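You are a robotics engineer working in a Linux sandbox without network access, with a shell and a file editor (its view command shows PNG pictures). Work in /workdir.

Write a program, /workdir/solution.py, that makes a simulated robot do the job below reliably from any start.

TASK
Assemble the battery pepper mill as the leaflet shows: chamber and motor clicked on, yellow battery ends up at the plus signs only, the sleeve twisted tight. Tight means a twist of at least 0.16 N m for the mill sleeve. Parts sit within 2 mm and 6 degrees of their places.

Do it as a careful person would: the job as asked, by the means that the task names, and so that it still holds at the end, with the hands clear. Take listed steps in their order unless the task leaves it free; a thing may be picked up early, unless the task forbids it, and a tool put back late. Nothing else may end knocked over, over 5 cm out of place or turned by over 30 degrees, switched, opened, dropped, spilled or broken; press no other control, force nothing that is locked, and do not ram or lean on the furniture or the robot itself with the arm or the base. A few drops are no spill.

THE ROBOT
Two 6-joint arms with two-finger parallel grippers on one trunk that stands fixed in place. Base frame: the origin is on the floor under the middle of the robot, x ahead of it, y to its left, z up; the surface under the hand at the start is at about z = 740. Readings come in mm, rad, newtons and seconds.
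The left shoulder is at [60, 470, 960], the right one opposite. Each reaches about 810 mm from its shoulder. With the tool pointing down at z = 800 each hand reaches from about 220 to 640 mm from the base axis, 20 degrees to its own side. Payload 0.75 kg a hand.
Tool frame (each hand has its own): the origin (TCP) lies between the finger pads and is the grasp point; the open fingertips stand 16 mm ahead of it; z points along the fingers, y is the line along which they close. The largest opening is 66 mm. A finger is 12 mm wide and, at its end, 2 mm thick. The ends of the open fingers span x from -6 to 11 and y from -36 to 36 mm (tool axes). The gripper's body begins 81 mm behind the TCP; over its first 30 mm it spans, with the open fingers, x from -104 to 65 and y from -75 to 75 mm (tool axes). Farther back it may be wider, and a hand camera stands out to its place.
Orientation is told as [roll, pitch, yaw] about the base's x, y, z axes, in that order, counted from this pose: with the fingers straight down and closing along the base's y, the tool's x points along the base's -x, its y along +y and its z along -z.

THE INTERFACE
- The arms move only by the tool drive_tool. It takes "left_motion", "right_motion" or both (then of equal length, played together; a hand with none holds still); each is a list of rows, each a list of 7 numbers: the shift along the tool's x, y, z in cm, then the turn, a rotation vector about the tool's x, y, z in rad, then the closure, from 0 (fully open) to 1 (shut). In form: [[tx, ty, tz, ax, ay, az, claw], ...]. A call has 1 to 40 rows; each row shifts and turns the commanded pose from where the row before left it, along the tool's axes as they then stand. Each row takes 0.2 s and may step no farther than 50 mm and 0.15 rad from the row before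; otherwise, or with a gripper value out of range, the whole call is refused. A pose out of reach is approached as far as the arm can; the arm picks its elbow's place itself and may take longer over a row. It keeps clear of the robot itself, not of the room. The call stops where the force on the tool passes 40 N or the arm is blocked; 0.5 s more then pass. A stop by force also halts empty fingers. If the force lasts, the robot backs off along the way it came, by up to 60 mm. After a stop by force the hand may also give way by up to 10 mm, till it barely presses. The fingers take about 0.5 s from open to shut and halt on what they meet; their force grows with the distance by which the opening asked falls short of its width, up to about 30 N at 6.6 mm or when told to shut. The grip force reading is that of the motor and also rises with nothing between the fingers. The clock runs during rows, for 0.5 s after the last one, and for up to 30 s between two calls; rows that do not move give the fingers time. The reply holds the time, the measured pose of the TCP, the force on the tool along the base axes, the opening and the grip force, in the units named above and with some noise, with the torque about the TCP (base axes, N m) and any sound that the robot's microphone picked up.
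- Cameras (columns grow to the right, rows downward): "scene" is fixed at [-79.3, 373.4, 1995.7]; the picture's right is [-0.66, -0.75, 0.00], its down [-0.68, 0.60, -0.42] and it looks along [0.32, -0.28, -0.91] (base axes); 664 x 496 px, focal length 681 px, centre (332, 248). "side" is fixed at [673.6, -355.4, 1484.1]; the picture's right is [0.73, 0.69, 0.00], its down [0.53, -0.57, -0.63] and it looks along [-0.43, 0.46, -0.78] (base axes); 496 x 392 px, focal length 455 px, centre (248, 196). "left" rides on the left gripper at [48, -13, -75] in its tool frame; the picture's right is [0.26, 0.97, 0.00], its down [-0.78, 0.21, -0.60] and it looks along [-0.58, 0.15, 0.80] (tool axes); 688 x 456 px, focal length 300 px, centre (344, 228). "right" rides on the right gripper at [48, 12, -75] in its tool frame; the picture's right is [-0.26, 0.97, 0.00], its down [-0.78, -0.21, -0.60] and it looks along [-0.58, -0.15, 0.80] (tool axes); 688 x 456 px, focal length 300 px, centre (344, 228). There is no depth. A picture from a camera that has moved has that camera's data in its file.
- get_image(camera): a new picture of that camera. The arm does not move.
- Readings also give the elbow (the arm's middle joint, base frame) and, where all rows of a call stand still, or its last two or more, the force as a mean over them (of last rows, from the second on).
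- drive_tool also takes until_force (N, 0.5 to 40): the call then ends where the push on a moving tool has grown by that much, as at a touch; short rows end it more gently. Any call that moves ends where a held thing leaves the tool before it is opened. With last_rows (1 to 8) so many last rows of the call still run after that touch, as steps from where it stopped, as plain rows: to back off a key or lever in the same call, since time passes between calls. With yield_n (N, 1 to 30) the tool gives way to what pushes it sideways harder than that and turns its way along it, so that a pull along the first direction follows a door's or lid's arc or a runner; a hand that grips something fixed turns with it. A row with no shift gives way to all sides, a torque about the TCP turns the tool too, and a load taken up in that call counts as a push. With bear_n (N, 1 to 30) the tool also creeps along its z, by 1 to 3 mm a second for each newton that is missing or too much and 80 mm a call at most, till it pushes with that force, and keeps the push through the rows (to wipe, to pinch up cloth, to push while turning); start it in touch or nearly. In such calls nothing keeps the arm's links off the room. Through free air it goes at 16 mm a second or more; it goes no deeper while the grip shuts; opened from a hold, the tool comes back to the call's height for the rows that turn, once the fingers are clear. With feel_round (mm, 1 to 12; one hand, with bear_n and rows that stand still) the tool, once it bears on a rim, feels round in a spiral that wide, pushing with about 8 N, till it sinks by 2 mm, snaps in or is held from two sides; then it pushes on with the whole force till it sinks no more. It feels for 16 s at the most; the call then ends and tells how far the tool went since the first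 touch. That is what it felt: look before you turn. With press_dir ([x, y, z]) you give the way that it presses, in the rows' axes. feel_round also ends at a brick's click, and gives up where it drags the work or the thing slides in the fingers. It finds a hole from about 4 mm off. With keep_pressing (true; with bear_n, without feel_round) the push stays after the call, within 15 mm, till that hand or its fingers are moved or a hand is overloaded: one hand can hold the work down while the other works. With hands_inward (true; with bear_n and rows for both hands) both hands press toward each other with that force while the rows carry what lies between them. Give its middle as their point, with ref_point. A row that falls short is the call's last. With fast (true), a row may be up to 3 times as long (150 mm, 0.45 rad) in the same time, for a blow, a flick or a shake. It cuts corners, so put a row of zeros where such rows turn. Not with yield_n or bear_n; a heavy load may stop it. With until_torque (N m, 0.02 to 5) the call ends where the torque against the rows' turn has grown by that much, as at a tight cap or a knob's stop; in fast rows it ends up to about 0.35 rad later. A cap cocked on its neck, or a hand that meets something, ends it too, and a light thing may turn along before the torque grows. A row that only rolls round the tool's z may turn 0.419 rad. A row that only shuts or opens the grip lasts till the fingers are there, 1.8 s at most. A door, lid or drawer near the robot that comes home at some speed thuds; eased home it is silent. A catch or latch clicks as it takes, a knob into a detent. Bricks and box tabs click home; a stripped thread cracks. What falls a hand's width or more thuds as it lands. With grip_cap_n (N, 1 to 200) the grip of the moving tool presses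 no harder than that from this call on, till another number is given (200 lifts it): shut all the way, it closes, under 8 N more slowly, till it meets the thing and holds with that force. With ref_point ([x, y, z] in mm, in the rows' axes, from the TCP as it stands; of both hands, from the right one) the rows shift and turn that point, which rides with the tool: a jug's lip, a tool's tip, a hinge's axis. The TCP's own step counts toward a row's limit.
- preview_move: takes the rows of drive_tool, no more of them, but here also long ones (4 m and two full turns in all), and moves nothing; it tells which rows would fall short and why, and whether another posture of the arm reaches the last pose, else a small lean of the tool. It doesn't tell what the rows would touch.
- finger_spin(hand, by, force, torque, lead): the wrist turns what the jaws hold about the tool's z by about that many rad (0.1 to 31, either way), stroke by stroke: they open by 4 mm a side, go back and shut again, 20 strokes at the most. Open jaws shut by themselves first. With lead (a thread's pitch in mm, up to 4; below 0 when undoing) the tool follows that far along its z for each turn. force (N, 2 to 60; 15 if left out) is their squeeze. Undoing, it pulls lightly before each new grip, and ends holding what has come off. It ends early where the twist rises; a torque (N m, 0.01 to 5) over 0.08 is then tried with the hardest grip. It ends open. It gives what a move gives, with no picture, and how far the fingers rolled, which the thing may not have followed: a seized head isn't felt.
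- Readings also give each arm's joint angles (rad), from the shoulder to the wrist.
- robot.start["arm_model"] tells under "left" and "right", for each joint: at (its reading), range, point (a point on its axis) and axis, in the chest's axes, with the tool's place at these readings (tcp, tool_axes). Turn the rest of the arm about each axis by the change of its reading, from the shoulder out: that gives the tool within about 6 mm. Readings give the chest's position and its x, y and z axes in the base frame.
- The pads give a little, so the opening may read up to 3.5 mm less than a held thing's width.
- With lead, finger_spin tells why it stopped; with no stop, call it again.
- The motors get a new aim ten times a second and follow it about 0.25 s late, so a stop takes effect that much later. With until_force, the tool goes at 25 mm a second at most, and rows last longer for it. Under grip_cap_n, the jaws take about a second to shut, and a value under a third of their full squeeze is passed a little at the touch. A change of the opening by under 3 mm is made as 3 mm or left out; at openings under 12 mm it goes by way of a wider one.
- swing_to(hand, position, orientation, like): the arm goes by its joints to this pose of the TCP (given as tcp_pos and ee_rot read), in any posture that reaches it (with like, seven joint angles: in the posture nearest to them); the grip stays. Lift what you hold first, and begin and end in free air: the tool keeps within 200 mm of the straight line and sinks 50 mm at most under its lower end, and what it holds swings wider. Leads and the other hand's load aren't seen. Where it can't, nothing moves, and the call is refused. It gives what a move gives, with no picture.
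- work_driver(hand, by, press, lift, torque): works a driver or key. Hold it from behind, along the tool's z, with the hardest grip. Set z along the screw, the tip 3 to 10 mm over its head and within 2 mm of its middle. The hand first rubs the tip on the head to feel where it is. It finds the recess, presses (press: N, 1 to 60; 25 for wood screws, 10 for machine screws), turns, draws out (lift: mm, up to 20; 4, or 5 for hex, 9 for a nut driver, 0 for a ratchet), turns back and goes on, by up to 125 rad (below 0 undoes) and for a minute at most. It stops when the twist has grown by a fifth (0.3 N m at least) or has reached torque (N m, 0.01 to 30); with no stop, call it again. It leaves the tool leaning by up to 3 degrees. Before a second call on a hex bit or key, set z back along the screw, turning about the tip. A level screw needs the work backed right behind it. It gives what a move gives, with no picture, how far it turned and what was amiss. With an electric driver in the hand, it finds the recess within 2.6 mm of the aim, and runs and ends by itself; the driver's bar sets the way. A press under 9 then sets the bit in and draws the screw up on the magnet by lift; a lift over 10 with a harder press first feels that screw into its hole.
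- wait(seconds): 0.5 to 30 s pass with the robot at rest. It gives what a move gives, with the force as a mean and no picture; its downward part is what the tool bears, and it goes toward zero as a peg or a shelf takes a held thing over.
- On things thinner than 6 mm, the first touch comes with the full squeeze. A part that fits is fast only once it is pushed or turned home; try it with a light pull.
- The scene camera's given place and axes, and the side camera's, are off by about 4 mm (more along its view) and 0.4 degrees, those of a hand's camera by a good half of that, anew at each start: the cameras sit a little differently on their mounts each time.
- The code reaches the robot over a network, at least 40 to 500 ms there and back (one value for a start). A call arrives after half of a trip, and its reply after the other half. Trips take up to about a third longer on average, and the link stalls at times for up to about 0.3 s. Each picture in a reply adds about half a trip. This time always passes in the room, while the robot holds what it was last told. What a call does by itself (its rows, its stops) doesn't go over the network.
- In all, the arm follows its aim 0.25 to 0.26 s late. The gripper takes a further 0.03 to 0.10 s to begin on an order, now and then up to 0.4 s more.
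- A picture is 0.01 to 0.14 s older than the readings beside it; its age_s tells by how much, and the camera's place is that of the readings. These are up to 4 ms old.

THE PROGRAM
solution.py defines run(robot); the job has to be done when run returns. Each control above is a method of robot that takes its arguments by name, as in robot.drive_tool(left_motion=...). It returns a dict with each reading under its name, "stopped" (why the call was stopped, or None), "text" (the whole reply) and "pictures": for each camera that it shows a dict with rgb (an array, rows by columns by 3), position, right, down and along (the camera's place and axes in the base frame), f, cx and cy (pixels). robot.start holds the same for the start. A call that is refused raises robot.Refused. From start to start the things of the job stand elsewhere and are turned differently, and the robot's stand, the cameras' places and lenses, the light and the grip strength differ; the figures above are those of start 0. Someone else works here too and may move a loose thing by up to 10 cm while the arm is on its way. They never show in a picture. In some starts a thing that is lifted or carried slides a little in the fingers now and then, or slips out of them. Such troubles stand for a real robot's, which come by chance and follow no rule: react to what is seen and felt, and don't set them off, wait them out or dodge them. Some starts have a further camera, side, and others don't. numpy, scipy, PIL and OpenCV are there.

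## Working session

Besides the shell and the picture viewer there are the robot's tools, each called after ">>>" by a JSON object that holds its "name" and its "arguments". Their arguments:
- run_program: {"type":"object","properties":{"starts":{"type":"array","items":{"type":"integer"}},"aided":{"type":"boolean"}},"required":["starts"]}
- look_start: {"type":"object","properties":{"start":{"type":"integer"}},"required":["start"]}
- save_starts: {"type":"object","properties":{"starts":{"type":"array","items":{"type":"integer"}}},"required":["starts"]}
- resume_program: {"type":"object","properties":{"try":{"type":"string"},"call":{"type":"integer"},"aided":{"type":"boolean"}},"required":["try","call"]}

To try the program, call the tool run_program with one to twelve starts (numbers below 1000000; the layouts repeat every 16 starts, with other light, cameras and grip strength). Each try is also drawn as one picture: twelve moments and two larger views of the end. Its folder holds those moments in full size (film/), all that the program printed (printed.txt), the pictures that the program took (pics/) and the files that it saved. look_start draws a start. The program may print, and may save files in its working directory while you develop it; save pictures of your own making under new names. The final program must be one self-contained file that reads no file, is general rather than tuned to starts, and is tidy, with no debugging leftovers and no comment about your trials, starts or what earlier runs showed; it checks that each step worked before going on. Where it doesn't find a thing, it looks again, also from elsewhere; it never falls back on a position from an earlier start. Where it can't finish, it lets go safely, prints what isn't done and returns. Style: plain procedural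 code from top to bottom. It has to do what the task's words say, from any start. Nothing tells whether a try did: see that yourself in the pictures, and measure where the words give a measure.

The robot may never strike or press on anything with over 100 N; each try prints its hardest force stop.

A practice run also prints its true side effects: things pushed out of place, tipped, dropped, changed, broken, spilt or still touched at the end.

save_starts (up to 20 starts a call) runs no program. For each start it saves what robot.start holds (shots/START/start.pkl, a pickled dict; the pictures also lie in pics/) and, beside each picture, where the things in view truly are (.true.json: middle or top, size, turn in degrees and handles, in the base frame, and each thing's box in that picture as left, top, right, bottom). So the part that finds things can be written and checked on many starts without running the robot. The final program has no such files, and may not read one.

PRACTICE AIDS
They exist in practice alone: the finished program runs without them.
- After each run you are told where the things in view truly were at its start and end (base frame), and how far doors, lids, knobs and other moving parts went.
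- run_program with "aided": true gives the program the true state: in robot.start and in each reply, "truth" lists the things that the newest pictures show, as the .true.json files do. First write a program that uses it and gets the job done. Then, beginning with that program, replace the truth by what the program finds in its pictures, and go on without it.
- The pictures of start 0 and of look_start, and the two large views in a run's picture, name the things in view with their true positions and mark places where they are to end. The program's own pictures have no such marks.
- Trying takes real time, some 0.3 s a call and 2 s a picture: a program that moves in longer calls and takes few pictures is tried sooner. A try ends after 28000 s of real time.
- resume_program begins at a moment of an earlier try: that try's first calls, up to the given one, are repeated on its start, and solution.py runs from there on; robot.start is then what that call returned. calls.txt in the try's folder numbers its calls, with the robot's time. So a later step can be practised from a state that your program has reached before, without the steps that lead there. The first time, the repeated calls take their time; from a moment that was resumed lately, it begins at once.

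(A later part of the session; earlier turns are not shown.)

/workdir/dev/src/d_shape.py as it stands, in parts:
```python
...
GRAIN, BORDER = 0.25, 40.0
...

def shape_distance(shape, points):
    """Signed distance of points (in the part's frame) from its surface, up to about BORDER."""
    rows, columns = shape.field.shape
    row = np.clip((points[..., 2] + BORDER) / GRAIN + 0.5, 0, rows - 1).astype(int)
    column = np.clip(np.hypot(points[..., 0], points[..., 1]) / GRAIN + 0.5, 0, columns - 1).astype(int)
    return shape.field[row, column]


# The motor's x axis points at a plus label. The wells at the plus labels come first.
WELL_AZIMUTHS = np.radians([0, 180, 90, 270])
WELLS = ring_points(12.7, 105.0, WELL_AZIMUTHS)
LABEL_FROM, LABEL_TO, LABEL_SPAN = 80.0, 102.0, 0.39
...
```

```bash
cd /workdir; cat dev/src/g_find.py dev/src/h_plan.py dev/src/z_dev.py
```

```text
# ---------------------------------------------------------------- finding things on the table

TABLE, BOARD, CRADLE = 740.0, 750.0, 759.0
AREA_LOW, AREA_HIGH = np.array([160.0, -480.0]), np.array([740.0, 600.0])
CELL = 2.0
STANDING = (FOOT, RING, SHAFT, CHAMBER)


def mean_colours(views, points, colours):
    """How like each colour some points look, on average over the pictures that show them."""
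    flat = points.reshape(-1, 3).astype(np.float32)
    total, count = np.zeros((len(flat), len(colours)), np.float32), np.full(len(flat), len(views) / 30, np.float32)
    for view in views:
        pixels, depth = project(view, flat)
        index = np.flatnonzero(in_picture(view, pixels, depth))
        columns, rows = np.rint(pixels[index]).astype(int).T
        clear = covered_pixels(view, WORLD.stands)[rows, columns] == 0
        total[index[clear]] += np.dstack([layers(view)[c] for c in colours])[rows[clear], columns[clear]]
        count[index[clear]] += 1
    return {c: (total[:, i] / count / 255).reshape(points.shape[:-1]) for i, c in enumerate(colours)}


def find_stands(views):
    """The standing leaflets, each from a plane of printed points and the white paper along it."""
    rng, stands = np.random.default_rng(0), []
    points = WORLD.landmarks[WORLD.landmarks[:, 2] > TABLE + 40]
    WORLD.stands = []
    while len(points) >= 12:
        a, b, c = points[rng.integers(len(points), size=(3, 400))]
        normals = unit(np.cross(b - a, c - a) + 1e-9)
        on_plane = np.abs(normals @ points.T - (normals * a).sum(axis=1, keepdims=True)) < 3
        on_plane &= (np.abs(np.abs(normals[:, 2:]) - 0.4) < 0.3)
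        printed = points[on_plane[on_plane.sum(axis=1).argmax()]]
        if len(printed) < 12 or np.ptp(printed[:, 2]) < 60:
            break
        centre = np.median(printed, axis=0)
        normal = np.linalg.svd(printed - printed.mean(axis=0), full_matrices=False)[2][2]
        normal *= np.sign(normal[2])
        across = unit(np.cross(UP, normal))
        rising = np.cross(normal, across) / np.cross(normal, across)[2]
        base = centre - normal * np.dot(centre - printed.mean(axis=0), normal) + (TABLE - centre[2]) * rising
        spots = np.arange(-450.0, 450.0, 5)
        paper = mean_colours(views, base + spots[:, None, None] * across
                             + np.arange(8.0, 40, 4)[:, None] * rising, ['pale'])['pale'].mean(axis=1) > 0.45
        known = np.percentile((printed - base) @ across, [3, 97])
        runs = ndimage.label(ndimage.binary_closing(paper | ((spots > known[0]) & (spots < known[1])), np.ones(7)))[0]
        ends = spots[runs == runs[np.abs(spots - known.mean()).argmin()]][[0, -1]] + [-5, 5]
        ridge = max(printed[:, 2].max() + 15 - TABLE, 265) * rising
        stands.append(hull([base + end * across + step for end in ends
                            for step in (-10 * rising, ridge, ridge * [2, 2, 0] - 10 * UP)]))
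        points = points[solid_distance(stands[-1], points) > 15]
    WORLD.stands = stands


def cells(points):
    """Indices into the height map."""
    index = np.clip((points[..., :2] - AREA_LOW) / CELL + 0.5, 0, np.array(WORLD.floor.shape) - 1).astype(int)
    return index[..., 0], index[..., 1]


def grid_points(low, high, step, heights):
    return np.stack(np.meshgrid(np.arange(low[0], high[0], step), np.arange(low[1], high[1], step), heights,
                                indexing='ij'), axis=-1)


def find_boards(views):
    """The height map of the table with the boards on it."""
    wood = mean_colours(views, grid_points(AREA_LOW, AREA_HIGH, CELL, [BOARD])[:, :, 0], ['board'])['board']
    wood = cv2.morphologyEx(cv2.morphologyEx((wood > 0.4).astype(np.uint8), cv2.MORPH_CLOSE, np.ones((5, 5))),
                            cv2.MORPH_OPEN, np.ones((7, 7)))
    boards = np.zeros_like(wood)
    for outline in cv2.findContours(wood, cv2.RETR_EXTERNAL, cv2.CHAIN_APPROX_SIMPLE)[0]:
        box = cv2.boxPoints(cv2.minAreaRect(outline))
        filled = cv2.contourArea(outline) > 0.7 * cv2.contourArea(box)
        if cv2.contourArea(outline) * CELL ** 2 > 80 * 80:
            cv2.fillPoly(boards, [np.rint(box).astype(np.int32) if filled else outline], 1)
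    WORLD.floor = np.where(cv2.dilate(boards, np.ones((3, 3))) > 0, BOARD, TABLE)


def add_cradle(battery):
    """Enters the four posts that a battery lies between into the height map."""
    along, across = np.meshgrid(np.r_[13.5:19:1.0, -18.5:-13:1.0], np.r_[7.5:14:1.0, -13.5:-7:1.0])
    axis = battery.rot[:, 2]
    WORLD.floor[cells(middle(battery) + along[..., None] * axis + across[..., None] * np.cross(UP, axis))] = CRADLE


def colour_volume(views, low, high, voxel):
    points = grid_points(low, high, voxel, TABLE + voxel * np.arange(0.5, 24 if voxel > 5 else 20))
    return Record(points=points, voxel=voxel,
                  colours=mean_colours(views, points, ['red', 'green', 'yellow', 'pale', 'dark']))


def take_out(volume, part):
    """Removes the colour that a known part accounts for."""
    local = (volume.points - part.pos) @ part.rot
    within = ((np.hypot(local[..., 0], local[..., 1]) < part.shape.radius + 4)
              & (np.abs(local[..., 2] - part.shape.height / 2) < part.shape.height / 2 + 4))
    for colour in volume.colours.values():
        colour[within] = 0


def upright_to(axes):
    """Rotations that take the z axis to these directions."""
    return about(2, np.arctan2(axes[..., 1], axes[..., 0])) @ about(1, np.arccos(axes[..., 2].clip(-1, 1)))


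def resting_height(shape, axes):
    """How high a part's middle lies over its lowest point."""
    rise = axes[..., 2, None]
    return (shape.corners[:, 0] * np.sqrt(1 - rise.clip(-1, 1) ** 2)
            - (shape.corners[:, 1] - shape.height / 2) * rise).max(axis=-1)


def colour_guesses(shape, volume, count):
    """Likely resting poses of a part: its colours have to fill it and to end at its surface."""
    rng = np.random.default_rng(0)
    cloud = rng.uniform(-1, 1, (40000, 3)) * (np.array([shape.radius, shape.radius, shape.height / 2]) + 12)
    heights = cloud[:, 2] + shape.height / 2
    gaps = shape_distance(shape, np.c_[cloud[:, :2], heights])
    outside = np.abs(cloud[:, 2]) > shape.height / 2
    outside |= norm(cloud[:, :2]) > shape.radius * (shape is not SHAFT)
    fields = [np.maximum.reduce([volume.colours[c] for c in zone[0]]) for zone in shape.zones]
    either = np.maximum.reduce(fields)
    insides = [cloud[(gaps < 0) & (heights > low) & (heights < high)][:40] for _, low, high in shape.zones]
    shell = cloud[outside & (gaps > 5) & (gaps < 12)][:60]

    def rest(centres, axes, floors):
        return np.c_[centres[:, :2], floors + resting_height(shape, axes)]

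    def scores(centres, axes, floors):
        start, turns = rest(centres, axes, floors)[:, None] - volume.points[0, 0, 0], upright_to(axes)

        def values(field, points):
            index = np.rint((start + points @ turns.transpose(0, 2, 1)) / volume.voxel).astype(int)
            return field[tuple(np.clip(index, 0, np.array(field.shape) - 1).transpose(2, 0, 1))]
        return (np.mean([values(*zone).mean(axis=1) for zone in zip(fields, insides)], axis=0)
                - 0.8 * np.sqrt((values(either, shell) ** 2).mean(axis=1)))

    size = max(2, int(1.3 * shape.radius / volume.voxel))
    peaks = ndimage.uniform_filter(either, size)[:, :, 1:int(45 / volume.voxel)].max(axis=2)
    peaks -= 0.8 * ndimage.grey_opening(peaks, 2 * size + 5)
    peaks = np.where(peaks == ndimage.maximum_filter(peaks, size), peaks, -1).ravel()
    seeds = volume.points[:, :, 0].reshape(-1, 3)[np.argsort(-peaks)[:30]]
    lying = [heading(a) for a in np.arange(12) * np.pi / 6]
    axes = np.array([UP, -UP] + lying + [unit(UP + 0.45 * way) for way in lying[::3]])
    centres, axes = np.repeat(seeds, len(axes), axis=0), np.tile(axes, (len(seeds), 1))
    floors, upright = WORLD.floor[cells(centres)] - 1, np.abs(axes[:, 2]) > 0.99
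    value = scores(centres, axes, floors)
    for step in 0.94 ** np.arange(36):
        tried = (centres + step * (2 + shape.height / 10) * rng.normal(size=centres.shape),
                 unit(axes + 0.14 * step * rng.normal(size=axes.shape) * [1, 1, 0.3] * ~upright[:, None]),
                 np.clip(floors + 4 * step * rng.normal(size=len(floors)), TABLE - 1, BOARD))
        gain = scores(*tried)
        better = gain > value
        for kept, new in zip((centres, axes, floors, value), tried + (gain,)):
            kept[better] = new[better]
    centres, guesses = rest(centres, axes, floors), []
    rank = value + 0.08 * (axes[:, 2] > 0.99) * (shape in STANDING)
    while len(guesses) < count and rank.max() > 0.05:
        i = rank.argmax()
        guesses.append(new_part(shape, centres[i] - axes[i] * shape.height / 2, upright_to(axes[i])))
        guesses[-1].colour = value[i]
        near = norm(centres - centres[i]) < 10 + shape.height / 4
        rank[near] -= np.where(axes[near] @ axes[i] > 0.93, 1, 0.04)
    return guesses


def best_views(part, views, others, count=8):
    """The pictures that show most of a part, and from nearest."""
    cloud = middle(part) + 0.6 * part.shape.radius * np.vstack([np.eye(3), -np.eye(3)])
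    worth = [visible(view, cloud, others).mean() / norm(view.pos - middle(part)) for view in views]
    return [views[i] for i in np.argsort(worth)[::-1][:count] if worth[i] > 0]


def flipped(part):
    rot = part.rot @ about(0, np.pi)
    twin = new_part(part.shape, middle(part) - rot[:, 2] * part.shape.height / 2, rot)
    twin.colour = part.colour
    return twin


def find_part(shape, volume, views, known):
    """The best match for a part that is not among the known ones, or None."""
    guesses = colour_guesses(shape, volume, 12 if shape in (RING, SHAFT, CHAMBER) else 4)
    if shape in (FOOT, SLEEVE, MOTOR):
        guesses += [flipped(guess) for guess in guesses[:3]]
    for guess in guesses:
        wobble = 3.0 / max(shape.height / 2, shape.radius + 5)
        fit_part(guess, best_views(guess, views, known), [2.5, 2.5, 2.5, wobble, wobble, wobble], known)
        lowest = middle(guess)[2] - resting_height(shape, guess.rot[:, 2])
        guess.worth = (guess.score + 0.3 * guess.colour) * (TABLE - 5 < lowest < BOARD + 6) * min(guess.support / 150, 1)
        print('DEV guess', shape.name, middle(guess), guess.rot[:, 2], '%.2f %.2f %d' % (guess.score, guess.colour, guess.support))  # DEV
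    return max(guesses, key=lambda guess: guess.worth, default=None)


# ---------------------------------------------------------------- keeping clear of things

TRUNK = hull([(x, y, z) for x in (-200, 130) for y in (-560, 560) for z in (500, 930)])
TRAVEL_GAP = 18.0


def loose_parts():
    return [part for part in WORLD.parts if part.hand is None]


def arm_solids(hand, q):
    """A hand and its forearm as convex solids, each with the frame that it is given in."""
    _, joints, pos, rot = chain(hand, q)
    solids = [(solid, pos, rot) for solid in BODY]
    for side in (1, -1):
        solids += [(solid, pos + side * ARM[hand].width / 2 * rot[:, 1], rot * [1, side, 1]) for solid in FINGER]
    for start, end in (joints[1:3], joints[2:4]):
        solids.append((LINK, start, upright_to(unit(end - start))))
    return solids


LINK = convex([(-30, -40, 40, -40, 40), (330, -40, 40, -40, 40)], 400)


def clearance(hand, q, width=None, load=None, ignore=(), other=None):
    """The smallest gap between an arm and anything else, for each of some postures.

    The load is the part in the hand, if it is to count; other is the posture of the other arm.
    """
    q, width = np.atleast_2d(q), ARM[hand].width if width is None else width
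    finger = np.concatenate([solid.skin for solid in FINGER + [PAD]]) + [0, width / 2, 0]
    local = [finger, finger * [1, -1, 1]] + [solid.skin for solid in BODY]
    local = np.concatenate(local + ([load.pos + load.shape.skin @ load.rot.T] if load else []))
    _, joints, pos, rot = chain(hand, q)
    forearm = joints[:, 2, None] + np.linspace(0, 1, 8)[:, None] * (joints[:, 3] - joints[:, 2])[:, None]
    points = np.concatenate([pos[:, None] + local @ rot.transpose(0, 2, 1), forearm], axis=1).astype(np.float32)
    gap = points[..., 2] - WORLD.floor[cells(points)]
    partner = OTHER[hand]
    things = [(solid, np.zeros(3), np.eye(3)) for solid in WORLD.stands + [TRUNK]]
    things += arm_solids(partner, posture(partner) if other is None else other)
    things += [(part.shape, *world_pose(part)) for part in WORLD.parts if part.hand != hand and part not in ignore]
    low, high = points.min(axis=1) - 70, points.max(axis=1) + 70
    for thing, origin, axes in things:
        round_part = hasattr(thing, 'field')
        corners = origin + (thing.skin if round_part else thing.corners) @ axes.T
        near = np.all((low < corners.max(axis=0)) & (high > corners.min(axis=0)), axis=1)
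        distance = shape_distance if round_part else solid_distance
        gap[near] = np.minimum(gap[near], distance(thing, (points[near] - origin) @ axes))
    return (gap - np.r_[ramp(local[:, 2], -20, -70) * 6, np.full(8, 42.0)]).min(axis=1)


def sweep(a, b):
    """About how far the gripper's parts go between two postures."""
    return norm((b - a) * [500, 500, 450, 250, 300, 110])


def plan_path(hand, goal):
    """Postures to pass through on the way to the goal: two random trees, grown until they meet."""
    ends, load = np.array([posture(hand), goal]), ARM[hand].held
    end_gaps = clearance(hand, ends, load=load)

    def free_share(a, b):
        line = np.linspace(a, b, int(sweep(a, b) / 14) + 2)
        needed = (end_gaps - 2 + 0.1 * sweep(line[:, None], ends)).min(axis=1).clip(max=TRAVEL_GAP)
        for first in range(0, len(line), 24):
            blocked = clearance(hand, line[first:first + 24], load=load) < needed[first:first + 24]
            if blocked.any():
                return max(first + blocked.argmax() - 2, 0) / (len(line) - 1)
        return 1.0

    def grow(tree, target):
        branch = min(tree, key=lambda b: sweep(b[-1], target))
        share = free_share(branch[-1], target)
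        if share > 0:
            tree.append(branch + [branch[-1] + share * (target - branch[-1])])
        return share

    rng, trees = np.random.default_rng(int(WORLD.reply['t'])), [[[ends[0]]], [[ends[1]]]]
    if free_share(*ends) == 1:
        return [goal]
    for attempt in range(300):
        side = attempt % 2
        target = ends[side] + rng.random() * (ends[1 - side] - ends[side]) * (attempt % 4 > 1)
        target = target + (0.3 + attempt / 100) * rng.normal([0, -0.7, 0, 0, 0, 0], [0.5, 0.4, 0.5, 0.5, 0.5, 0.5])
        if grow(trees[side], target.clip(JOINT_LOW, JOINT_HIGH)) and grow(trees[1 - side], trees[side][-1][-1]) == 1:
            path, short = trees[0][-1] + trees[1][-1][-2::-1], [ends[0]]
            while len(path) > 1:
                skip = next((i for i in range(len(path) - 1, 1, -1) if free_share(path[0], path[i]) == 1), 1)
                path = path[skip:]
                short.append(path[0])
            return short[1:]
    raise Trouble(f'there is no free way for the {hand} hand')


def travel(hand, goal):
    """Takes an arm to a posture through free air."""
    for via in plan_path(hand, goal):
        stopped = follow(hand, [via])
        if stopped:
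            raise Trouble(f'the {hand} hand was stopped on its way: {stopped}')


def park(hand):
    travel(hand, mirrored_posture(hand, PARKING))


def line_to(hand, pos, rot, spacing=12.0):
    """Postures along the straight line from the tool's present pose to this one."""
    q, (start, axes), path = posture(hand), tool_pose(hand), []
    swing = turn_vector(rot @ axes.T)
    for share in np.linspace(0, 1, int(max(norm(pos - start), 150 * norm(swing)) / spacing) + 2)[1:]:
        q = posture_near(hand, start + share * (pos - start), turn(share * swing) @ axes, q)
        path.append(q)
    return path


def camera_postures(hand, target, distance, azimuths, dips, rolls):
    """Postures from which a hand's camera sees a point beyond its fingertips."""
    azimuth, dip, roll = np.radians(np.meshgrid(azimuths, dips, rolls)).reshape(3, -1)
    rot, (place, axes) = tool_axes(azimuth, dip, roll), camera_mount(hand)
    q = inverse(hand, target - rot @ (place + distance * axes @ unit(np.array([0, -0.42, 1]))), rot)
    return q[leeway(q) > 0.05]


def planned_view(hand, q, other=None):
    """Where a picture in this posture would be taken from."""
    (pos, rot), (place, axes), partner = forward(hand, q), camera_mount(hand, ARM[hand].mount), OTHER[hand]
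    hands = {hand: (pos, rot, ARM[hand].width),
             partner: (*forward(partner, posture(partner) if other is None else other), ARM[partner].width)}
    return Record(camera=hand, pos=pos + rot @ place, rot=rot @ axes, hands=hands, f=300.0,
                  centre=np.array([344, 228]), rgb=np.empty((456, 688, 0)))


# ---------------------------------------------------------------- dev helpers
import pickle, time, base64, zlib
np.set_printoptions(precision=2, suppress=True, linewidth=200)
import builtins, traceback
def print(*a, **k):
    with open('log.txt', 'a') as f: builtins.print(*a, file=f)
class Spy:
    def __init__(self, robot, n=0):
        self.robot = robot; self.start = robot.start; self.Refused = robot.Refused; self.n = n; self.truth = robot.start.get('truth')
    def __getattr__(self, name):
        def call(**kw):
            r = getattr(self.robot, name)(**kw); self.n += 1
            if name == 'get_image' and r.get('truth'): self.truth = r['truth']
            if name != 'get_image':
                std = ('stops so far', 't:', 'left_', 'right_', 'chest', 'left joints', 'right joints', 'truth')
                extra = [l for l in r['text'].split('\n') if not l.startswith(std)]
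                if extra: print('   #%d %s %s: %s' % (self.n, name, {k: v for k, v in kw.items() if 'motion' not in k}, ' | '.join(extra)[:600]))
            return r
        return call
VIEWS = []
def dump(name, obj):
    pickle.dump(obj, open(name + '.pkl', 'wb'))
def slim(v):
    return Record(**{k: x for k, x in vars(v).items() if k in ('camera','rgb','f','centre','pos','rot','given_pos','given_rot','reads','widths','hands','tag','n')}, layers={})
def checkpoint(name):
    w = {k: v for k, v in vars(WORLD).items() if k not in ('robot', 'reply', 'views')}
    dump('ck_' + name, (WORLD.robot.n, ARM, w)); print('CHECKPOINT', name, 'call', WORLD.robot.n, 't', WORLD.reply['t'])
def restore(robot, blob):
    n, arms, w = pickle.loads(zlib.decompress(base64.b64decode(blob)))
    ARM.update(arms); [vars(a).setdefault('slack', np.zeros(6)) for a in ARM.values()]; vars(WORLD).update(w); WORLD.robot = Spy(robot, n); WORLD.views = []
    take_readings(robot.start if 't' in robot.start else WORLD.robot.wait(seconds=0.5))
_look = look
def look(camera):
    v = _look(camera); v.n = WORLD.robot.n; VIEWS.append(v); return v
def dump_views(name='views'):
    dump(name, (ARM, [slim(v) for v in VIEWS]))
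```

```bash
cd /workdir; cat dev/load.py dev/h.py dev/e6.py dev/d1.py dev/build.py dev/e3.py; cat /tmp/t.py; ls runs; ls shots/0; cat shots/0/pics/*scene*.true.json 2>/dev/null | head -c 3000
```

```text
import glob,sys,json
sys.path.insert(0,'dev')
for _f in sorted(glob.glob('dev/src/[a-z]_*.py')): exec(compile(open(_f).read(),_f,'exec'))
from mosaic import mosaic
print=builtins.print
def load_views(f):
    a,V=pickle.load(open(f,'rb')); ARM.update(a); V=[v for v in V if v.camera in HANDS]
    for v in V:
        v.layers={}
        if not hasattr(v,'hands'): v.hands={v.camera:(v.tool_pos,v.tool_rot,v.width)}; v.reads={v.camera:v.read}; v.widths={v.camera:v.width}
    return V
def load_survey(s):
    V=load_views('runs/006_start%d/views.pkl'%s)
    WORLD.landmarks=L=pickle.load(open('runs/006_start%d/ck_cal.pkl'%s,'rb'))[2]['landmarks']; balance_white(V,L[L[:,2]>790]); return V
def overlay(v,parts,focus=None,n=420,zoom=1.5,g=0.75,size=None):
    focus=focus or parts[0]; p,R=world_pose(focus,v); c,d=project(v,p+R[:,2]*focus.shape.height/2)
    r=(size or zoom*np.hypot(focus.shape.radius,focus.shape.height/2))/max(d,50)*v.f
    M=np.array([[2*r/n,0,c[0]-r],[0,2*r/n,c[1]-r]])
    im=cv2.warpAffine(v.rgb[...,::-1],M,(n,n),flags=cv2.INTER_CUBIC|cv2.WARP_INVERSE_MAP)
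    im=np.clip((im/255.)**g*270,0,255).astype(np.uint8)
    for part in parts:
        p,R=world_pose(part,v); P,W,N=model_edges(part.shape,(v.pos-p)@R,max(d,50)/v.f*r/20)[:3]; P=P@R.T+p; Q=P+0.6*N@R.T
        k=~behind_grippers(v,Q)
        for o in parts: k&=~behind_part(o,v,Q)
        for x in (project(v,P[k])[0]-c+r)*n/(2*r):
            if np.abs(x).max()<3000: cv2.circle(im,(int(x[0]*8),int(x[1]*8)),8,(255,255,0) if part is focus else (255,0,255),-1,cv2.LINE_AA,3)
    return im
RUNS={int(f.split('start')[-1])%16:f for f in glob.glob('runs/006_start*')+glob.glob('runs/009_start*')}
def load_survey(s):
    V=load_views(RUNS[s]+'/views.pkl')
    WORLD.landmarks=L=pickle.load(open(RUNS[s]+'/ck_cal.pkl','rb'))[2]['landmarks']; balance_white(V,L[L[:,2]>790])
    for v in V: v.hands={v.camera:v.hands[v.camera]}
    return V
def truth(s):
    out={}
    for f in glob.glob('shots/%d/pics/*.true.json'%s):
        d=json.load(open(f)); d=d if isinstance(d,list) else d.get('things',d)
        for t in d:
            k=[k for k in ('foot','ring','shaft','chamber','motor','sleeve','leaflet') if t['name'].endswith(k) or t['name']==k+' unit'] or (['battery'] if t['name']=='battery' else [])
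            m=t.get('centre')
            if k and all(norm(np.array(m)-x)>2 for x in out.get(k[0],[])): out.setdefault(k[0],[]).append(np.array(m,float))
    return out
SHAPES={s.name:s for s in (FOOT,RING,SHAFT,CHAMBER,MOTOR,BATTERY,SLEEVE)}
def T(az,dip,roll): return tool_axes(*np.radians([az,dip,roll]))
def go(h,p,R,fine=0,**k):
    p=np.array(p,float); q=inverse(h,p,R)
    if q is None: print('NO IK',h,p); return
    s=follow(h,[q],**k)
    if fine: print('settled',settle(h,p,R,fine))
    return s
def snap(c,tag):
    v=look(c); v.tag=tag; print('pic',len(VIEWS)-1,c,tag,v.n); return v
def grip(h,w,**k):
    set_opening(h,w,**k); print('grip',w,ARM[h].width,WORLD.reply[h+'_gripper_force'],WORLD.reply['t'])
def tp(shape,c,axis): 
    axis=unit(np.array(axis,float)); return new_part(shape,np.array(c,float)-axis*shape.height/2,upright_to(axis))
def run(robot):
  restore(robot,BLOB)
  try:
    import base64 as b
    WORLD.floor,WORLD.stands=pickle.loads(zlib.decompress(b.b64decode(EXTRA)))
    WORLD.parts=[tp(FOOT,(371,133,760.5),UP),tp(RING,(425,332,758),UP),tp(SHAFT,(440,98,769),UP),tp(CHAMBER,(394,264,772.5),UP),
      tp(MOTOR,(269,162,764),-heading(np.radians(-30))),tp(SLEEVE,(430,-88,776),-heading(np.radians(25)))]+[tp(BATTERY,c,heading(-.087)) for c in ((305,-5,757),(301,-51,757),(296,-97,757),(292,-143,757))]
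    rng=np.random.default_rng(1)
    for i,hand,dist,n in ((0,'left',135,9),(2,'left',125,7),(1,'left',115,9),(3,'left',135,9),(4,'left',150,8),(5,'right',170,8),(7,'right',120,5)):
        P=WORLD.parts[i]; t=time.time()
        if hand=='right': park('left')
        Q=camera_postures(hand,middle(P),dist,np.arange(0,360,20),(30,45,60,80),(0,180,60,-60)); Q=Q[clearance(hand,Q)>10]
        vs=[planned_view(hand,q) for q in Q]; D=np.array([unit(v.pos-middle(P)) for v in vs])
        cloud=middle(P)+P.shape.radius*.7*np.vstack([np.eye(3),-np.eye(3)])
        ok=np.array([visible(v,cloud,[o for o in WORLD.parts if o is not P]).mean()>.8 for v in vs]); Q,D=Q[ok],D[ok]
        print(P.shape.name,len(Q),time.time()-t); ch=[int(D[:,2].argmin())]
        while len(ch)<n: ch.append(int((D@D[ch].T).max(1).argmin()))
        while ch:
            k=min(ch,key=lambda k:sweep(Q[k],posture(hand))); ch.remove(k); t=time.time()
            try: travel(hand,Q[k])
            except Trouble as e: print(e); continue
            take_readings(WORLD.robot.wait(seconds=0.5)); v=look(hand); v.tag=i; print(' view',D[k],round(time.time()-t,1),clearance(hand,posture(hand)))
    park('right'); dump_views()
    set_opening('left',0); log=[]
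    for p,o in (((300,60,0),(0,90,0)),((330,440,0),(-60,45,-170)),((480,200,0),(0,60,-150))):
        h='left'; z=float(WORLD.floor[cells(np.array(p))]); R=T(*o); p=np.array([p[0],p[1],z+20])-16*R[:,2]; q=inverse(h,p,R)
        print('press at',p,clearance(h,q))
        if not clearance(h,q)>3: continue
        travel(h,inverse(h,p+[0,0,40],R)); follow(h,line_to(h,p-[0,0,22],R)); a=ARM[h]; c0=a.command.copy()
        K=np.array([100,100,100,30,30,30.]); dq=jacobian(h,posture(h))[:3].T@[0,0,-1e-3]/K
        for F in (0,4,8,12,16,20,12,4,0):
            s=drive({h:[c0+dq*F]},rest=2); log.append((a.command.copy(),a.read.copy(),a.force,a.moment)); print(F,s,tool_pose(h)[0],a.force,a.moment,(a.command-a.read)*1000)
            if s: break
        follow(h,line_to(h,p+[0,0,40],R))
    dump('press',log)
  except Exception: print(traceback.format_exc()); dump_views()
EXTRA='eJzt2G2onnUdB/DN4xyloWhG2YNSUgqlKCW9CHZKiujgIH2RBSbbPDFpD6ezM21isKjNpwNpu6QXQRlBae8yiBByexFCFCQSVCT0QBHki4oRSQXVcZvMmPPs/K/7/l7///W5X/jRcY7cu+/f9/e77+/+sx8+uO7YY/l1u/buXNh31a3bdi/OX7Vz746l27csLm7Z1y2fd+vi/Lbdu/YsLe7dttQd6pY3vPCT3fLGXbcd+5FD3dy6A93167d293Q3dlfMrb/hretveNNZB7vtM8sbblvatzC/8mtnfeq93X33HvuJmeX17+s2b978kf/87/HCP+bWLXVb7/vAkTdfdOz5XHbPLEmSJEmSJEmSJEmSJEmSJEmSJEmSJEmSJEmSJEmSJEmSJEmSJEmSJEmSJEmSJEmSJEmSJEmSJEmSJEmSJEmSJEmSJEmSJEmSJEmSJEmSJEmSJEmSJEmSJEmSJEmSJEmSJEmSJEmSJEmSJEmSJEmSJEmSJEmSJEmSJEmSJEmSJEmSJEmSJEmSJEmSJEmSJEmSJEmSJEmSJEmSJEmSJEmSJEmSJEmSJEmS7MmFVzD9/EiSJEmSJF/JV+o39B4kSZIkSXKorrXX0HuQJEmSJMmhOKl+Q+9BkiRJkiSn5bT7Db0HSZIkSZLsy3Sfoe8gSZIkSZKlpvsLvQdJkiRJkiw13VPoPUhO2vResg9JkiTJyZn+3O1zPkn7brKmX3eSJElyGqY/dw/F9PtA0r6z30iSJMm1m/7cPXTT7w9J+84eI0mSJF/e9Oft2k2/fyTtPfuKJEmSzH/ebtX0+0rS3rOXyPFoP5Akx2z6c/ZYTb/vJPN7wP4hOZa9ln5dSJLjMH3v+FLT80COyXTe7RmS9lqZ6debJDks03eJqzM9J2SLpnNtn5C014Zp+n0kSZ6Z6bvBMtPzQ7ZgOsf2B0l7bZym54QkWzO91zkZ03NF1mQ6r/YESXuNfZqeP5JMmd6/nK7peSOHaDqX9gFJ+4w1mJ5vknw50/uRwzI9j2TSdP7knqR9xjGbzg3J+k3vMdZhek7JaZjOmXyTtM9Id46k+8eM6fkl+zSdJzkmaZ+RedP5JenucVim55tci+ncyCtJ+4zMm84vSXePdZiee/J0pvMhlyTtMzJvOr8k3T3WbToP5MojnQP5I2mfkXnT+SXp3rFN03nhuEzPu5yRtM/IvOn8knTvOA7T+WHbpudbrkjaZ2TedH5Juncct+lcsQ3Tcyw/JO0zMm86vyTdOfJUpnPHukzPq5yQtM/IvOn8knTnyDMxnUcO0/RcygNJe4x0D0m6d2QfpnPKrOn5M/ck7THSPSTpzpGTMJ1fTtf0vJlzkvYY6R6SdOfISZjOL6dret7MOUl7jHQPSbpz5CRM55fTNT1v5pykPUa6hyTdN3ISpnPM6ZqeN3NO0h4j3UOS7hvZp+n8MmN67sw7SXuMdA9Jumtkn6ZzzIzpuTPvJO0x0j0k6a6RfZrOMTOm5868k7THSPeQpLtG9mE6v8yanj9zT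9IeI91Dkvl9QLZgOsfMmp4/c0/SHiPdQ5L5fUC2YDrHzJqeP3NP0v4i3UGS+b1A1mw6vxyG6Tk0/yTtL9IdJMdseh+QLZjOMYdheg7NP0n7i3QHyTGb3gdkC6ZzzGGYnkPzT9L+It1Bcsym9wFZs+n8clim51EOSNpfpDtIjtH0HiBbMJ1jDsv0PMoBSfuLdAfJMZreA2QLpnPMYZmeRzkgaX+R7iA5RtN7gKzZdH45TNNzKQ8k7S/SHSTHZDr/ZAumc8xhmp5LeSBpf5HuIDkm0/knWzCdYw7T9FzKA0n7i3QHyTGZzj9Zs+n8ctim51MuSNpfpDtIjsF07skWTOeYwzY9n3JB0t4i3T9yDKbzT7ZgOscctun5lAuS9hbp/pFjMJ1/smbT+WUdpudUPkjaW6T7R7ZsOvdkC6ZzzDpMz6l8kLS3SPePbNl07skWTOeYdZieU/kgaW+R7h/ZsunckzWbzi/rMj2vckLS3iLdP7JF03knWzCdY9Zlel7lhKS9Rbp/ZIum8062YDrHrMv0vMoJSXuLdP/IFk3nnazZdH5Zp+m5lReS9hbp/pEtmc452YLpHLNO03MrLyTtLdL9I1synXOyBdM5Zp2m51ZeSNpbpPtHtmA632QLpnPMuk3Pr9yQtK9Id49swXTOyRZM55h1m55fuSFpX5HuHtmC6ZyTLZjOMes2Pb9yQ9K+It09smbT+SZbMJ1jtmF6juWHpH1FuntkzabzTbZgOsdsw/Qcyw9J+4p098iaTeebbMF0jtmG6TmWH5L2FenukTWazjXZgukcsy3T8yxHJO0r0t0jazSda7IF0zlmW6bnWY5I2leku0fWaDrXZAumc8y2TM+zHJG0r0h3j6zJdJ7JFkznmG2anmt5Imlfke4eWZPpPJMtmM4x2zQ91/JE0r4i3T2yJtN5JlswnWO2aXqu5YmkPUW6d2QNpvNMtmA6x2zb9HzLFUl7inTvyBpM55lswXSO2bbp+ZYrkvYU6d6RNZjOM9mC6RyzbdPzLVck7SnSvSOHbDrHZAumc8xxmJ5z+SJpT5HuHTlk0zkmWzCdY47D9JzLF0l7inTvyCGbzjHZgukccxym51y+SNpTpHtHDtF0fskWTOeY4zI973JG0p4i3TtyiKbzS7ZgOsccl+l5lzOS9hTp3pFDNJ1fsmbT+eU4Tc+9vJG0p0j3jhyS6dySLZjOMcdpeu7ljaQ9Rbp35JBM55ZswXSOOU7Tcy9vJO0n0p0jh2A6t2QLpnPMcZuef7kjaT+R7hw5BNO5JVswnWOO2/T8yx1J+4l058ghmM4t2YLpHHPcpudf7kjaT6Q7RyZN55VswXSOyZVHOgfyR9J+It05Mmk6r2QLpnNMrjzSOZA/kvYT6c6RSdN5JVswnWNy5ZHOgfyRtJ9Id45MmM4p2YLpHJMnm86DHJK0n0h3jkyYzinZgukckyebzoMckrSfSHeOTJjOKdmC6RyTJ5vOgxyStJ9Id46cpul8ki2YzjF5KtO5kEeS9hPpzpHTNJ1PsgXTOSZPZToX8kjSXiLdN3KapnNKtmA6x+SpTOdCHknaS6T7Rk7TdE7Jmk3nlzyd6XzIJUl7iXTfyKTp3JI1mc4reTrT+ZBLkvYS6b6RQzSdZ3KIpnNJns50PuSSpL1Eum9kTaZzTiZM545cjemcyCdJe4l038gWTOefnKTpfJGrMZ0T+SRpL5HuG9my6b1A9mE6R+RqTOdEPknaS6T7Ro7R9L4gV2M6J+SZmM6LnJK0l0j3jaQ7yGGazgN5JqbzIqck7SXSfSPpPnKYpueePBPTeZFTkvYS6b6RdC85LNPzTa7FdG7kleTY9xHZh+n8khyO6X3ENkzPMbkW07mRV5Jj30dkH6bzS3L4pvcU6zI9r+RaTOdGXkmOfR+RfZjOL8l6Te8vDsv0PJIlpvMjtyTHvo/IPkznl2R7pvcaM6bnjiwxnR+5JTn2fUT2YTq/JMdjet9xsqbniywxnR+5JTn2fUT2YTq/JJnegywzPT9kH6ZzJL8kx76PyD5M55ckX870fuTqTM8J2YfpHMkvybHvI7IP0/klyTM1vTf5UtPzQPZhOkfyS9L+It01kjxhep+OzfT7TfZpOk9yTHJopvcTuRbTuSHJSZves62afl/JPk3nSY5JjsX03mPbpuebJFOm92/tpt8/sk/TeZJjkiwzvU+ZNT1/JDlU0/t56KbfH3ISpnMlzyQ5bNP7mqc3PR8kWZvpvT0U0+8DOQnTuZJnkhyn6TvQiun3kSRbMb3P3Q9SjuWZJHmy6fvinpFkG6b3u7tByq1ckyQnYfpuuWckOQzTe9/dINvNp1yTJGvWPSPJNkx/v3E3yHy+5JokSZJkq6a/9/j+wzGZzpl8kyRJkhybvv+Q9edqKKZfd5IkS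ZL8f33/IYeXn6Gbft1JkiRJcrX63kNOLie1m37dSZIkSbJU33vI1eehVdOvO0mSJEmS7M90z6DfIEmSJEmSpaZ7Bv0GSZIkSZIsNd0z6DdIkiRJkmSp6Z5Bv0GSJEmSJEtN9wz6DZIkSZIkWWq6Z9BvkCRJkiTJUtM9g36DJEmSJEmWmu4Z9BskSZIkSbLUdM+g3yBJkiRJkqWmewb9BkmSJEmSLDXdM+g3SJIkSZJkqemeQb9BkiRJkiRLTfcM+g2SJEmSJFlqumfQb5AkSZIkyVLTPYN+gyRJkiRJlpruGfQbJEmSJEmy1HTPoN8gSZIkSZKlpnsG/QZJkiRJkiw13TPoN0iSJEmSZKnpnkG/QZIkSZIkS033DPoNkiRJkiRZarpn0G+QJEmSJMlS0z2DfoMkSZIkSZaa7hn0GyRJkiRJstR0z6DfIEmSJEmSpaZ7Bv0GSZIkSZIsNd0z6DdIkiRJkmSp6Z5Bv0GSJEmSJEtN9wz6DZIkSZIkWWq6Z9BvkCRJkiTJUtM9g36DJEmSJEmWmu4Z9BskSZIkSbLUdM+g3yBJkiRJkqWmewb9BkmSJEmSLDXdM+g3SJIkSZJkqemeQb9BkiRJkiRLTfcM+g2SJEmSJFlqumfQb5AkSZIkyVLTPYN+gyRJkiRJlpruGfQbJEmSJEmy1HTPoN8gSZIkSZKlpnsG/QZJkiRJkiw13TPoN0iSJEmSZKnpnkG/QZIkSZIkS033DPoNkiRJkiRZarpn0G+QJEmSJMlS0z2DfoMkSZIkSZaa7hn0GyRJkiRJstR0z6DfIEmSJEmSpaZ7Bv0GSZIkSZIsNd0z6DdIkiRJkmSp6Z5Bv0GSJEmSJEtN9wz6DZIkSZIkWWq6Z9BvkCRJkiTJUtM9g36DJEmSJEmWmu4Z9BskSZIkSbLUdM+g3yBJkiRJkqWmewb9BkmSJEmSLDXdM+g3SJIkSZJkqemeQb9BkiRJkiRLTfcM+g2SJEmSJFlqumfQb5AkSZIkyVLTPYN+gyRJkiRJlpruGfQbJEmSJEmy1HTPoN8gSZIkSZKlpnsG/QZJkiRJkiw13TPoN0iSJEmSZKnpnkG/QZIkSZIkS033DPoNkiRJkiRZarpn0G+QJEmSJMlS0z2DfoMkSZIkSZaa7hn0GyRJkiRJstR0z6DfIEmSJEmSpaZ7Bv0GSZIkSZIsNd0z6DdIkiRJkmSp6Z5Bv0GSJEmSJEtN9wz6DZIkSZIkWWq6Z9BvkCRJkiTJUtM9g36DJEmSJEmWmu4Z9BskSZIkSbLUdM+g3yBJkiRJkqWmewb9BkmSJEmSLDXdM+g3SJIkSZJkqemeQb9BkiRJkiRLTfcM+g2SJEmSJFlqumfQb5AkSZIkyVLTPYN+gyRJkiRJlpruGfQbJEmSJEmy1HTPoN8gSZIkSZIkSZIkSZIkSZIkSZIkSZIkSZIkSZIkSZIkSZIkSZIkSZIkSZIkSZIkSZIkSZIkSZIkSZIkSZIkSZIkSZIkSZIkSZIkSZIkSZIkSZIkSZIkSZIkSZIkSZIkSZIkSZIkSZIkSZIkSZIkSZIkSZIkSZIkSZIkSZIkSZIkSZIkSZIkSZIkSZIkSZIkSZIkSZIkSZIkSZIkSZIkSZIkSZIkSZIkSZIkSZIkSZIkSZIkSZIkSZIkSZIkSZIkSZIkSZIkSZIkSZIkSZIkSZIkSZIkSZIkSZIkSZIkSZIkSZIkSZIkSZIkSZIkSZIkSZIkSZIkSZIkSZIkSZIkSZIkSZIkSZIkSZIkSZIkSZIkSZIkSZIkSZIkSZIkSZIkSZKs1oe/u/6Ff13XLXVbb+mWNyztW5jf0y2ff9PtOxd2zG/esnN+z8KWbfPdoe7KG7vPdVcsb9y2e3HX/OKebvtZ2zfMrTvQbd94T3djd8Xc+rlz5mYOdtvPv+/6B5/Yddevnrly/+zTPzh/5t+vuWP2l+9/YuODTx2cve7iP/762WsOzD468/jljxw6/uef/NLsBQ+/e/6Cc++fvfno3dduf+2dL/78O2559VvOfXb/7O+/9+RTl7ztpiMn/vybM3svu/gPB2Y/f+97Zu8/76NHTvx/7v7Cjx778A/vn/3ioYsu/PmFm1/8+ZW/3fI5Czu27Jo/1RPfMHf2sSf+yAPXvvG2Lz/03OHdX/vzg1/93bcO//iOJ79+ydW/3XTn859+/EPXfGz2XW+/7tJfHPzO4X/c/M+nN/z9L5vWHX/MfPbcyx/9+NKR4/+5/6X+9fCOn73zVStP5Pjvbzr++4dP/P7RS5/ZfesbPnFk55/+9djfnnlu09ajn9n56Ou/vekrDzy/+ad3/WbTT77xwe9fdPVDR1b+Inu3bjnYXfVfdtyRqQ=='
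exec(open('dev/load.py').read())
KEY={'foot':FOOT,'sleeve':SLEEVE,'motor':MOTOR,'battery':BATTERY,'ring':RING,'shaft':SHAFT,'chamber':CHAMBER}
LOG=[]
def print(*a): LOG.append(' '.join(str(x) for x in a))
for s in map(int,sys.argv[1:]):
    V=load_survey(s); T=truth(s); t=time.time()
    find_stands(V); find_boards(V); vols=[colour_volume(V,AREA_LOW,AREA_HIGH,x) for x in (3.5,7)]; t1=time.time()-t
    known=[]; out='L%d stands %d %s t%.0f '%(s,len(WORLD.stands),(WORLD.stands[0].corners.mean(0)[:2]-T['leaflet'][0][:2]).round() if 'leaflet' in T else '',t1); bad=[]
    for k in ['sleeve','foot','motor']+['battery']*4+['ring','chamber','shaft']:
        LOG.clear(); P=find_part(KEY[k],vols[k in ('sleeve','foot','motor')],V,known)
        if P is None: out+=k+' NONE '; continue
        [take_out(v,P) for v in vols]; known.append(P); e=min(norm(middle(P)-x) for x in T[k]) if k in T else -1
        out+='| %s %.0f %.2f %.0f '%(k[:3],e,P.worth,np.degrees(np.arccos(P.rot[2,2])))
        if k=='foot': out+=str((middle(P)-T[k][0]).round(1))
        if e>6.5: bad+=LOG[:6]+[str(T[k])]
    builtins.print(out,'t%.0f'%(time.time()-t)); [builtins.print('    ',l) for l in bad]
    pickle.dump(([(p.shape.name,p.pos,p.rot) for p in known],WORLD.floor,WORLD.stands),open('/tmp/found%d.pkl'%s,'wb'))
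import sys,glob,base64,zlib,os
# usage: build.py experiment.py [checkpoint.pkl]   |   build.py final
src=''.join(open(f).read() for f in sorted(glob.glob('dev/src/[a-y]_*.py')))
if sys.argv[1]=='final':
    src=''.join(l for l in src.splitlines(True) if not l.rstrip().endswith('# DEV'))
else:
    src+=open('dev/src/z_dev.py').read()
    if len(sys.argv)>2: src+='BLOB=%r\n'%base64.b64encode(zlib.compress(open(sys.argv[2],'rb').read())).decode()
    src+=open('dev/h.py').read()+open(sys.argv[1]).read()
compile(src,'solution.py','exec')
open('solution.py','w').write(src.rstrip()+'\n')
def run(robot):
    start_arms(Spy(robot))
    follow('right',[mirrored_posture('right',PARKING)])
    views=[]
    for hand in HANDS:
        for pose in SURVEY:
            q=mirrored_posture(hand,pose); follow(hand,[q],rest=1); views.append(look(hand))
        follow(hand,[mirrored_posture(hand,PARKING)])
    t=time.time(); print(calibrate(views),time.time()-t)
    for h in HANDS: print(h,np.degrees(ARM[h].offset),ARM[h].mount[:3],np.degrees(ARM[h].mount[3:]),ARM[h].white)
    dump_views()
    take_readings(WORLD.robot.wait(seconds=0.5)); checkpoint('cal')
exec(open('dev/load.py').read())
load_survey(0); p,WORLD.floor,WORLD.stands=pickle.load(open('/tmp/found0.pkl','rb')); WORLD.parts=[new_part(SHAPES[n],a,b) for n,a,b in p]; WORLD.reply={'t':0}
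print([len(s.skin) for s in FINGER+[PAD]+BODY],[len(s.skin) for s in SHAPES.values()])
t=time.time(); Q=camera_postures('left',np.array([371,133,760]),135,np.arange(0,360,20),(30,45,60,80),(0,180,60,-60)); c=clearance('left',Q); print(len(Q),(c>10).sum(),time.time()-t)
for q in Q[c>10][::8]:
    t=time.time(); P=plan_path('left',q); print(len(P),round(time.time()-t,2),end='; '); ARM['left'].read=q-ARM['left'].offset
002_start15
003_start0
004_start0
004_start6
006_start0
006_start12
006_start15
006_start6
006_start7
006_start9
007_start0
008_start0
009_start10
009_start11
009_start13
009_start14
009_start17
009_start18
009_start19
009_start20
009_start21
009_start8
pics
start.pkl
{"time_s": 0.0, "things": [{"name": "mill foot", "centre": [371.0, 133.0, 760.0], "size": [52.0, 52.0, 41.0], "yaw": -82.0, "tilt": 0, "foot_top_z": [740.0, 781.0], "box": [262, 269, 290, 300]}, {"name": "burr ring", "centre": [425.0, 332.0, 758.0], "size": [26.0, 26.0, 16.0], "yaw": 138.0, "tilt": 0, "foot_top_z": [750.0, 766.0], "box": [168, 322, 176, 337]}, {"name": "burr shaft", "centre": [440.0, 98.0, 769.0], "size": [16.0, 16.0, 58.0], "yaw": -61.0, "tilt": 0, "foot_top_z": [740.0, 798.0], "box": [263, 240, 272, 257]}, {"name": "battery", "centre": [305.0, -5.0, 757.0], "size": [14.0, 14.0, 50.0], "yaw": -95.0, "tilt": 90, "foot_top_z": [749.0, 765.0], "box": [341, 254, 361, 277]}, {"name": "battery", "centre": [301.0, -51.0, 757.0], "size": [14.0, 14.0, 50.0], "yaw": -95.0, "tilt": 90, "foot_top_z": [749.0, 765.0], "box": [360, 242, 380, 264]}, {"name": "battery", "centre": [296.0, -97.0, 757.0], "size": [14.0, 14.0, 50.0], "yaw": -95.0, "tilt": 90, "foot_top_z": [749.0, 765.0], "box": [378, 230, 398, 252]}, {"name": "battery", "centre": [292.0, -143.0, 757.0], "size": [14.0, 14.0, 50.0],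 "yaw": -95.0, "tilt": 90, "foot_top_z": [749.0, 765.0], "box": [396, 218, 416, 240]}, {"name": "pepper chamber", "centre": [394.0, 264.0, 772.0], "size": [52.0, 52.0, 45.0], "yaw": -75.0, "tilt": 0, "foot_top_z": [750.0, 795.0], "box": [213, 300, 229, 332]}, {"name": "motor unit", "centre": [269.0, 162.0, 764.0], "size": [52.0, 52.0, 105.0], "yaw": 60.0, "tilt": 92, "foot_top_z": [727.0, 802.0], "box": [281, 301, 314, 361]}, {"name": "mill sleeve", "centre": [430.0, -88.0, 776.0], "size": [52.0, 52.0, 146.0], "yaw": -155.0, "tilt": 90, "foot_top_z": [750.0, 802.0], "box": [303, 170, 375, 216]}, {"name": "grinder parts board", "centre": [343.0, 349.0, 745.0], "size": [190.0, 200.0, 10.0], "yaw": -109.0, "tilt": 0, "foot_top_z": [740.0, 750.0], "box": [132, 304, 262, 411]}, {"name": "battery parts board", "centre": [348.0, -78.0, 749.0], "size": [200.0, 200.0, 19.0], "yaw": -95.0, "tilt": 0, "foot_top_z": [740.0, 759.0], "box": [296, 176, 432, 296]}, {"name": "leaflet", "centre": [635.0, 142.0, 873.0], "size": [420.0, 193.0, 265.0], "yaw": -87.0, "tilt": 0, "foot_top_z": [740.0, 1005.0], "box": [45, 46, 298, 298]}, {"name": "milk chocolate", "centre": [295.0, -355.0, 748.0], "size": [70.0, 30.0, 16.0], "yaw": -87.0, "tilt": 0, "foot_top_z": [740.0, 756.0], "box": [460, 155, 493, 186]}, {"name": "mint chocolate", "centre": [220.0, -355.0, 748.0], "size": [70.0, 30.0, 16.0], "yaw": -93.0, "tilt": 0, "foot_top_z": [740.0, 756.0], "box": [485, 178, 520, 209]}, {"name": "marshmallow pack", "centre": [380.0, -352.0, 752.0], "size": [75.0, 52.0, 24.0], "yaw": -94.0, "tilt": 0, "foot_top_z": [740.0, 764.0], "box": [426, 129, 469, 164]}]}
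```

View /workdir/start0/pics/000_scene.png

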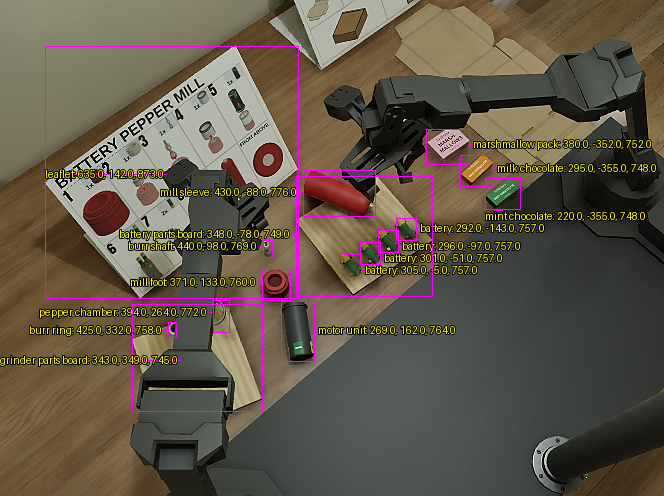

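```bash
cd /workdir; python3 - <<'E'
import re
f='dev/src/d_shape.py'; s=open(f).read()
old=s[s.index('def shape_distance'):s.index("# The motor's x axis")]
new='''def shape_distance(shape, points):
    """Signed distance of points (in the part's frame) from its surface."""
    rows, columns = shape.field.shape
    radius, height = np.hypot(points[..., 0], points[..., 1]), points[..., 2]
    row = np.clip((height + BORDER) / GRAIN + 0.5, 0, rows - 1).astype(int)
    column = np.clip(radius / GRAIN + 0.5, 0, columns - 1).astype(int)
    return np.maximum(shape.field[row, column],
                      np.maximum(radius - shape.radius, np.abs(height - shape.height / 2) - shape.height / 2))


'''
s=s.replace(old,new); open(f,'w').write(s)
s=open('dev/e6.py').read()
i=s.index("EXTRA='"); open('dev/extra6.txt','w').write(s[i:]); open('dev/e6.py','w').write(s[:i])
s=open('dev/h.py').read().replace('if q is None:','if np.isnan(q).any():'); open('dev/h.py','w').write(s)
E
python3 /tmp/t.py
```

```text
[110, 34, 50, 116, 38, 30, 64] [61, 30, 39, 83, 151, 35, 199]
204 154 0.04192066192626953
1 0.02; 3 0.26; 3 0.05; 3 0.08; 2 0.02; 3 0.05; 2 0.03; 1 0.01; 3 0.04; 2 0.02; 1 0.01; 2 0.04; 1 0.01; 2 0.02; 2 0.03; 1 0.0; 2 0.02; 1 0.0; 2 0.01; 2 0.02; 
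```

```bash
cd /workdir; cat dev/e6.py dev/extra6.txt > /tmp/e6.py; sed -i 's/^    WORLD.floor,WORLD.stands=pickle/    [setattr(a,"white",np.array([200.,200,200])) for a in ARM.values()]\n    WORLD.floor,WORLD.stands=pickle/' /tmp/e6.py; python3 dev/build.py /tmp/e6.py runs/006_start0/ck_cal.pkl; wc solution.py
```

```text
 1272  7702 97899 solution.py
```

>>> {"name": "resume_program", "arguments": {"try": "runs/006_start0", "call": 57}}

```text
start 0: the program ran to its end; ended at 487 s after 239 calls; force stops 4, the hardest at 48 N; side effects: none; picture: runs/010_start0/film.png
truly, at the start (base frame, mm): mill foot middle [371.0, 133.0, 760.0], turned -82.0 degrees; burr ring middle [425.0, 332.0, 758.0], turned 138.0 degrees; burr shaft middle [440.0, 98.0, 769.0], turned -61.0 degrees; battery middle [305.0, -5.0, 757.0], turned -95.0 degrees; battery middle [301.0, -51.0, 757.0], turned -95.0 degrees; battery middle [296.0, -97.0, 757.0], turned -95.0 degrees; battery middle [292.0, -143.0, 757.0], turned -95.0 degrees; pepper chamber middle [394.0, 264.0, 772.0], turned -75.0 degrees; motor unit middle [269.0, 162.0, 764.0], turned 60.0 degrees; mill sleeve middle [430.0, -88.0, 776.0], turned -155.0 degrees; grinder parts board middle [343.0, 349.0, 745.0], turned -109.0 degrees; battery parts board middle [348.0, -78.0, 749.0], turned -95.0 degrees; leaflet middle [635.0, 142.0, 873.0], turned -87.0 degrees; milk chocolate middle [295.0, -355.0, 748.0], turned -87.0 degrees; mint chocolate middle [220.0, -355.0, 748.0], turned -93.0 degrees; marshmallow pack middle [380.0, -352.0, 752.0], turned -94.0 degrees
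truly, at the end (base frame, mm): mill foot middle [371.0, 133.0, 760.0], turned -82.0 degrees; burr ring middle [425.0, 332.0, 758.0], turned 138.0 degrees; burr shaft middle [440.0, 98.0, 769.0], turned -61.0 degrees; battery middle [305.0, -5.0, 757.0], turned -95.0 degrees; battery middle [301.0, -51.0, 757.0], turned -95.0 degrees; battery middle [296.0, -97.0, 757.0], turned -95.0 degrees; battery middle [292.0, -143.0, 757.0], turned -95.0 degrees; pepper chamber middle [394.0, 264.0, 772.0], turned -75.0 degrees; motor unit middle [269.0, 162.0, 764.0], turned 60.0 degrees; mill sleeve middle [430.0, -88.0, 776.0], turned -155.0 degrees; leaflet middle [635.0, 142.0, 873.0], turned -87.0 degrees; grinder parts board middle [343.0, 349.0, 745.0], turned -109.0 degrees; milk chocolate middle [295.0, -355.0, 748.0], turned -87.0 degrees; marshmallow pack middle [380.0, -352.0, 752.0], turned -94.0 degrees; mint chocolate middle [220.0, -355.0, 748.0], turned -93.0 degrees; brown pizza box left front ear middle [259.0, -452.0, 741.0], turned to -0.0 degrees (shut 90.0, open 0.0)
truly, parts that move: brown pizza box left front ear turns from 90 (shut) to 0 (open) degrees: -0 at the start, -0 to -0 on the way, -0 at the end; brown pizza box left side turns from 90 (shut) to 0 (open) degrees: 0 at the start, 0 to 0 on the way, 0 at the end; brown pizza box left back ear turns from 90 (shut) to 0 (open) degrees: 0 at the start, 0 to 0 on the way, 0 at the end
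```

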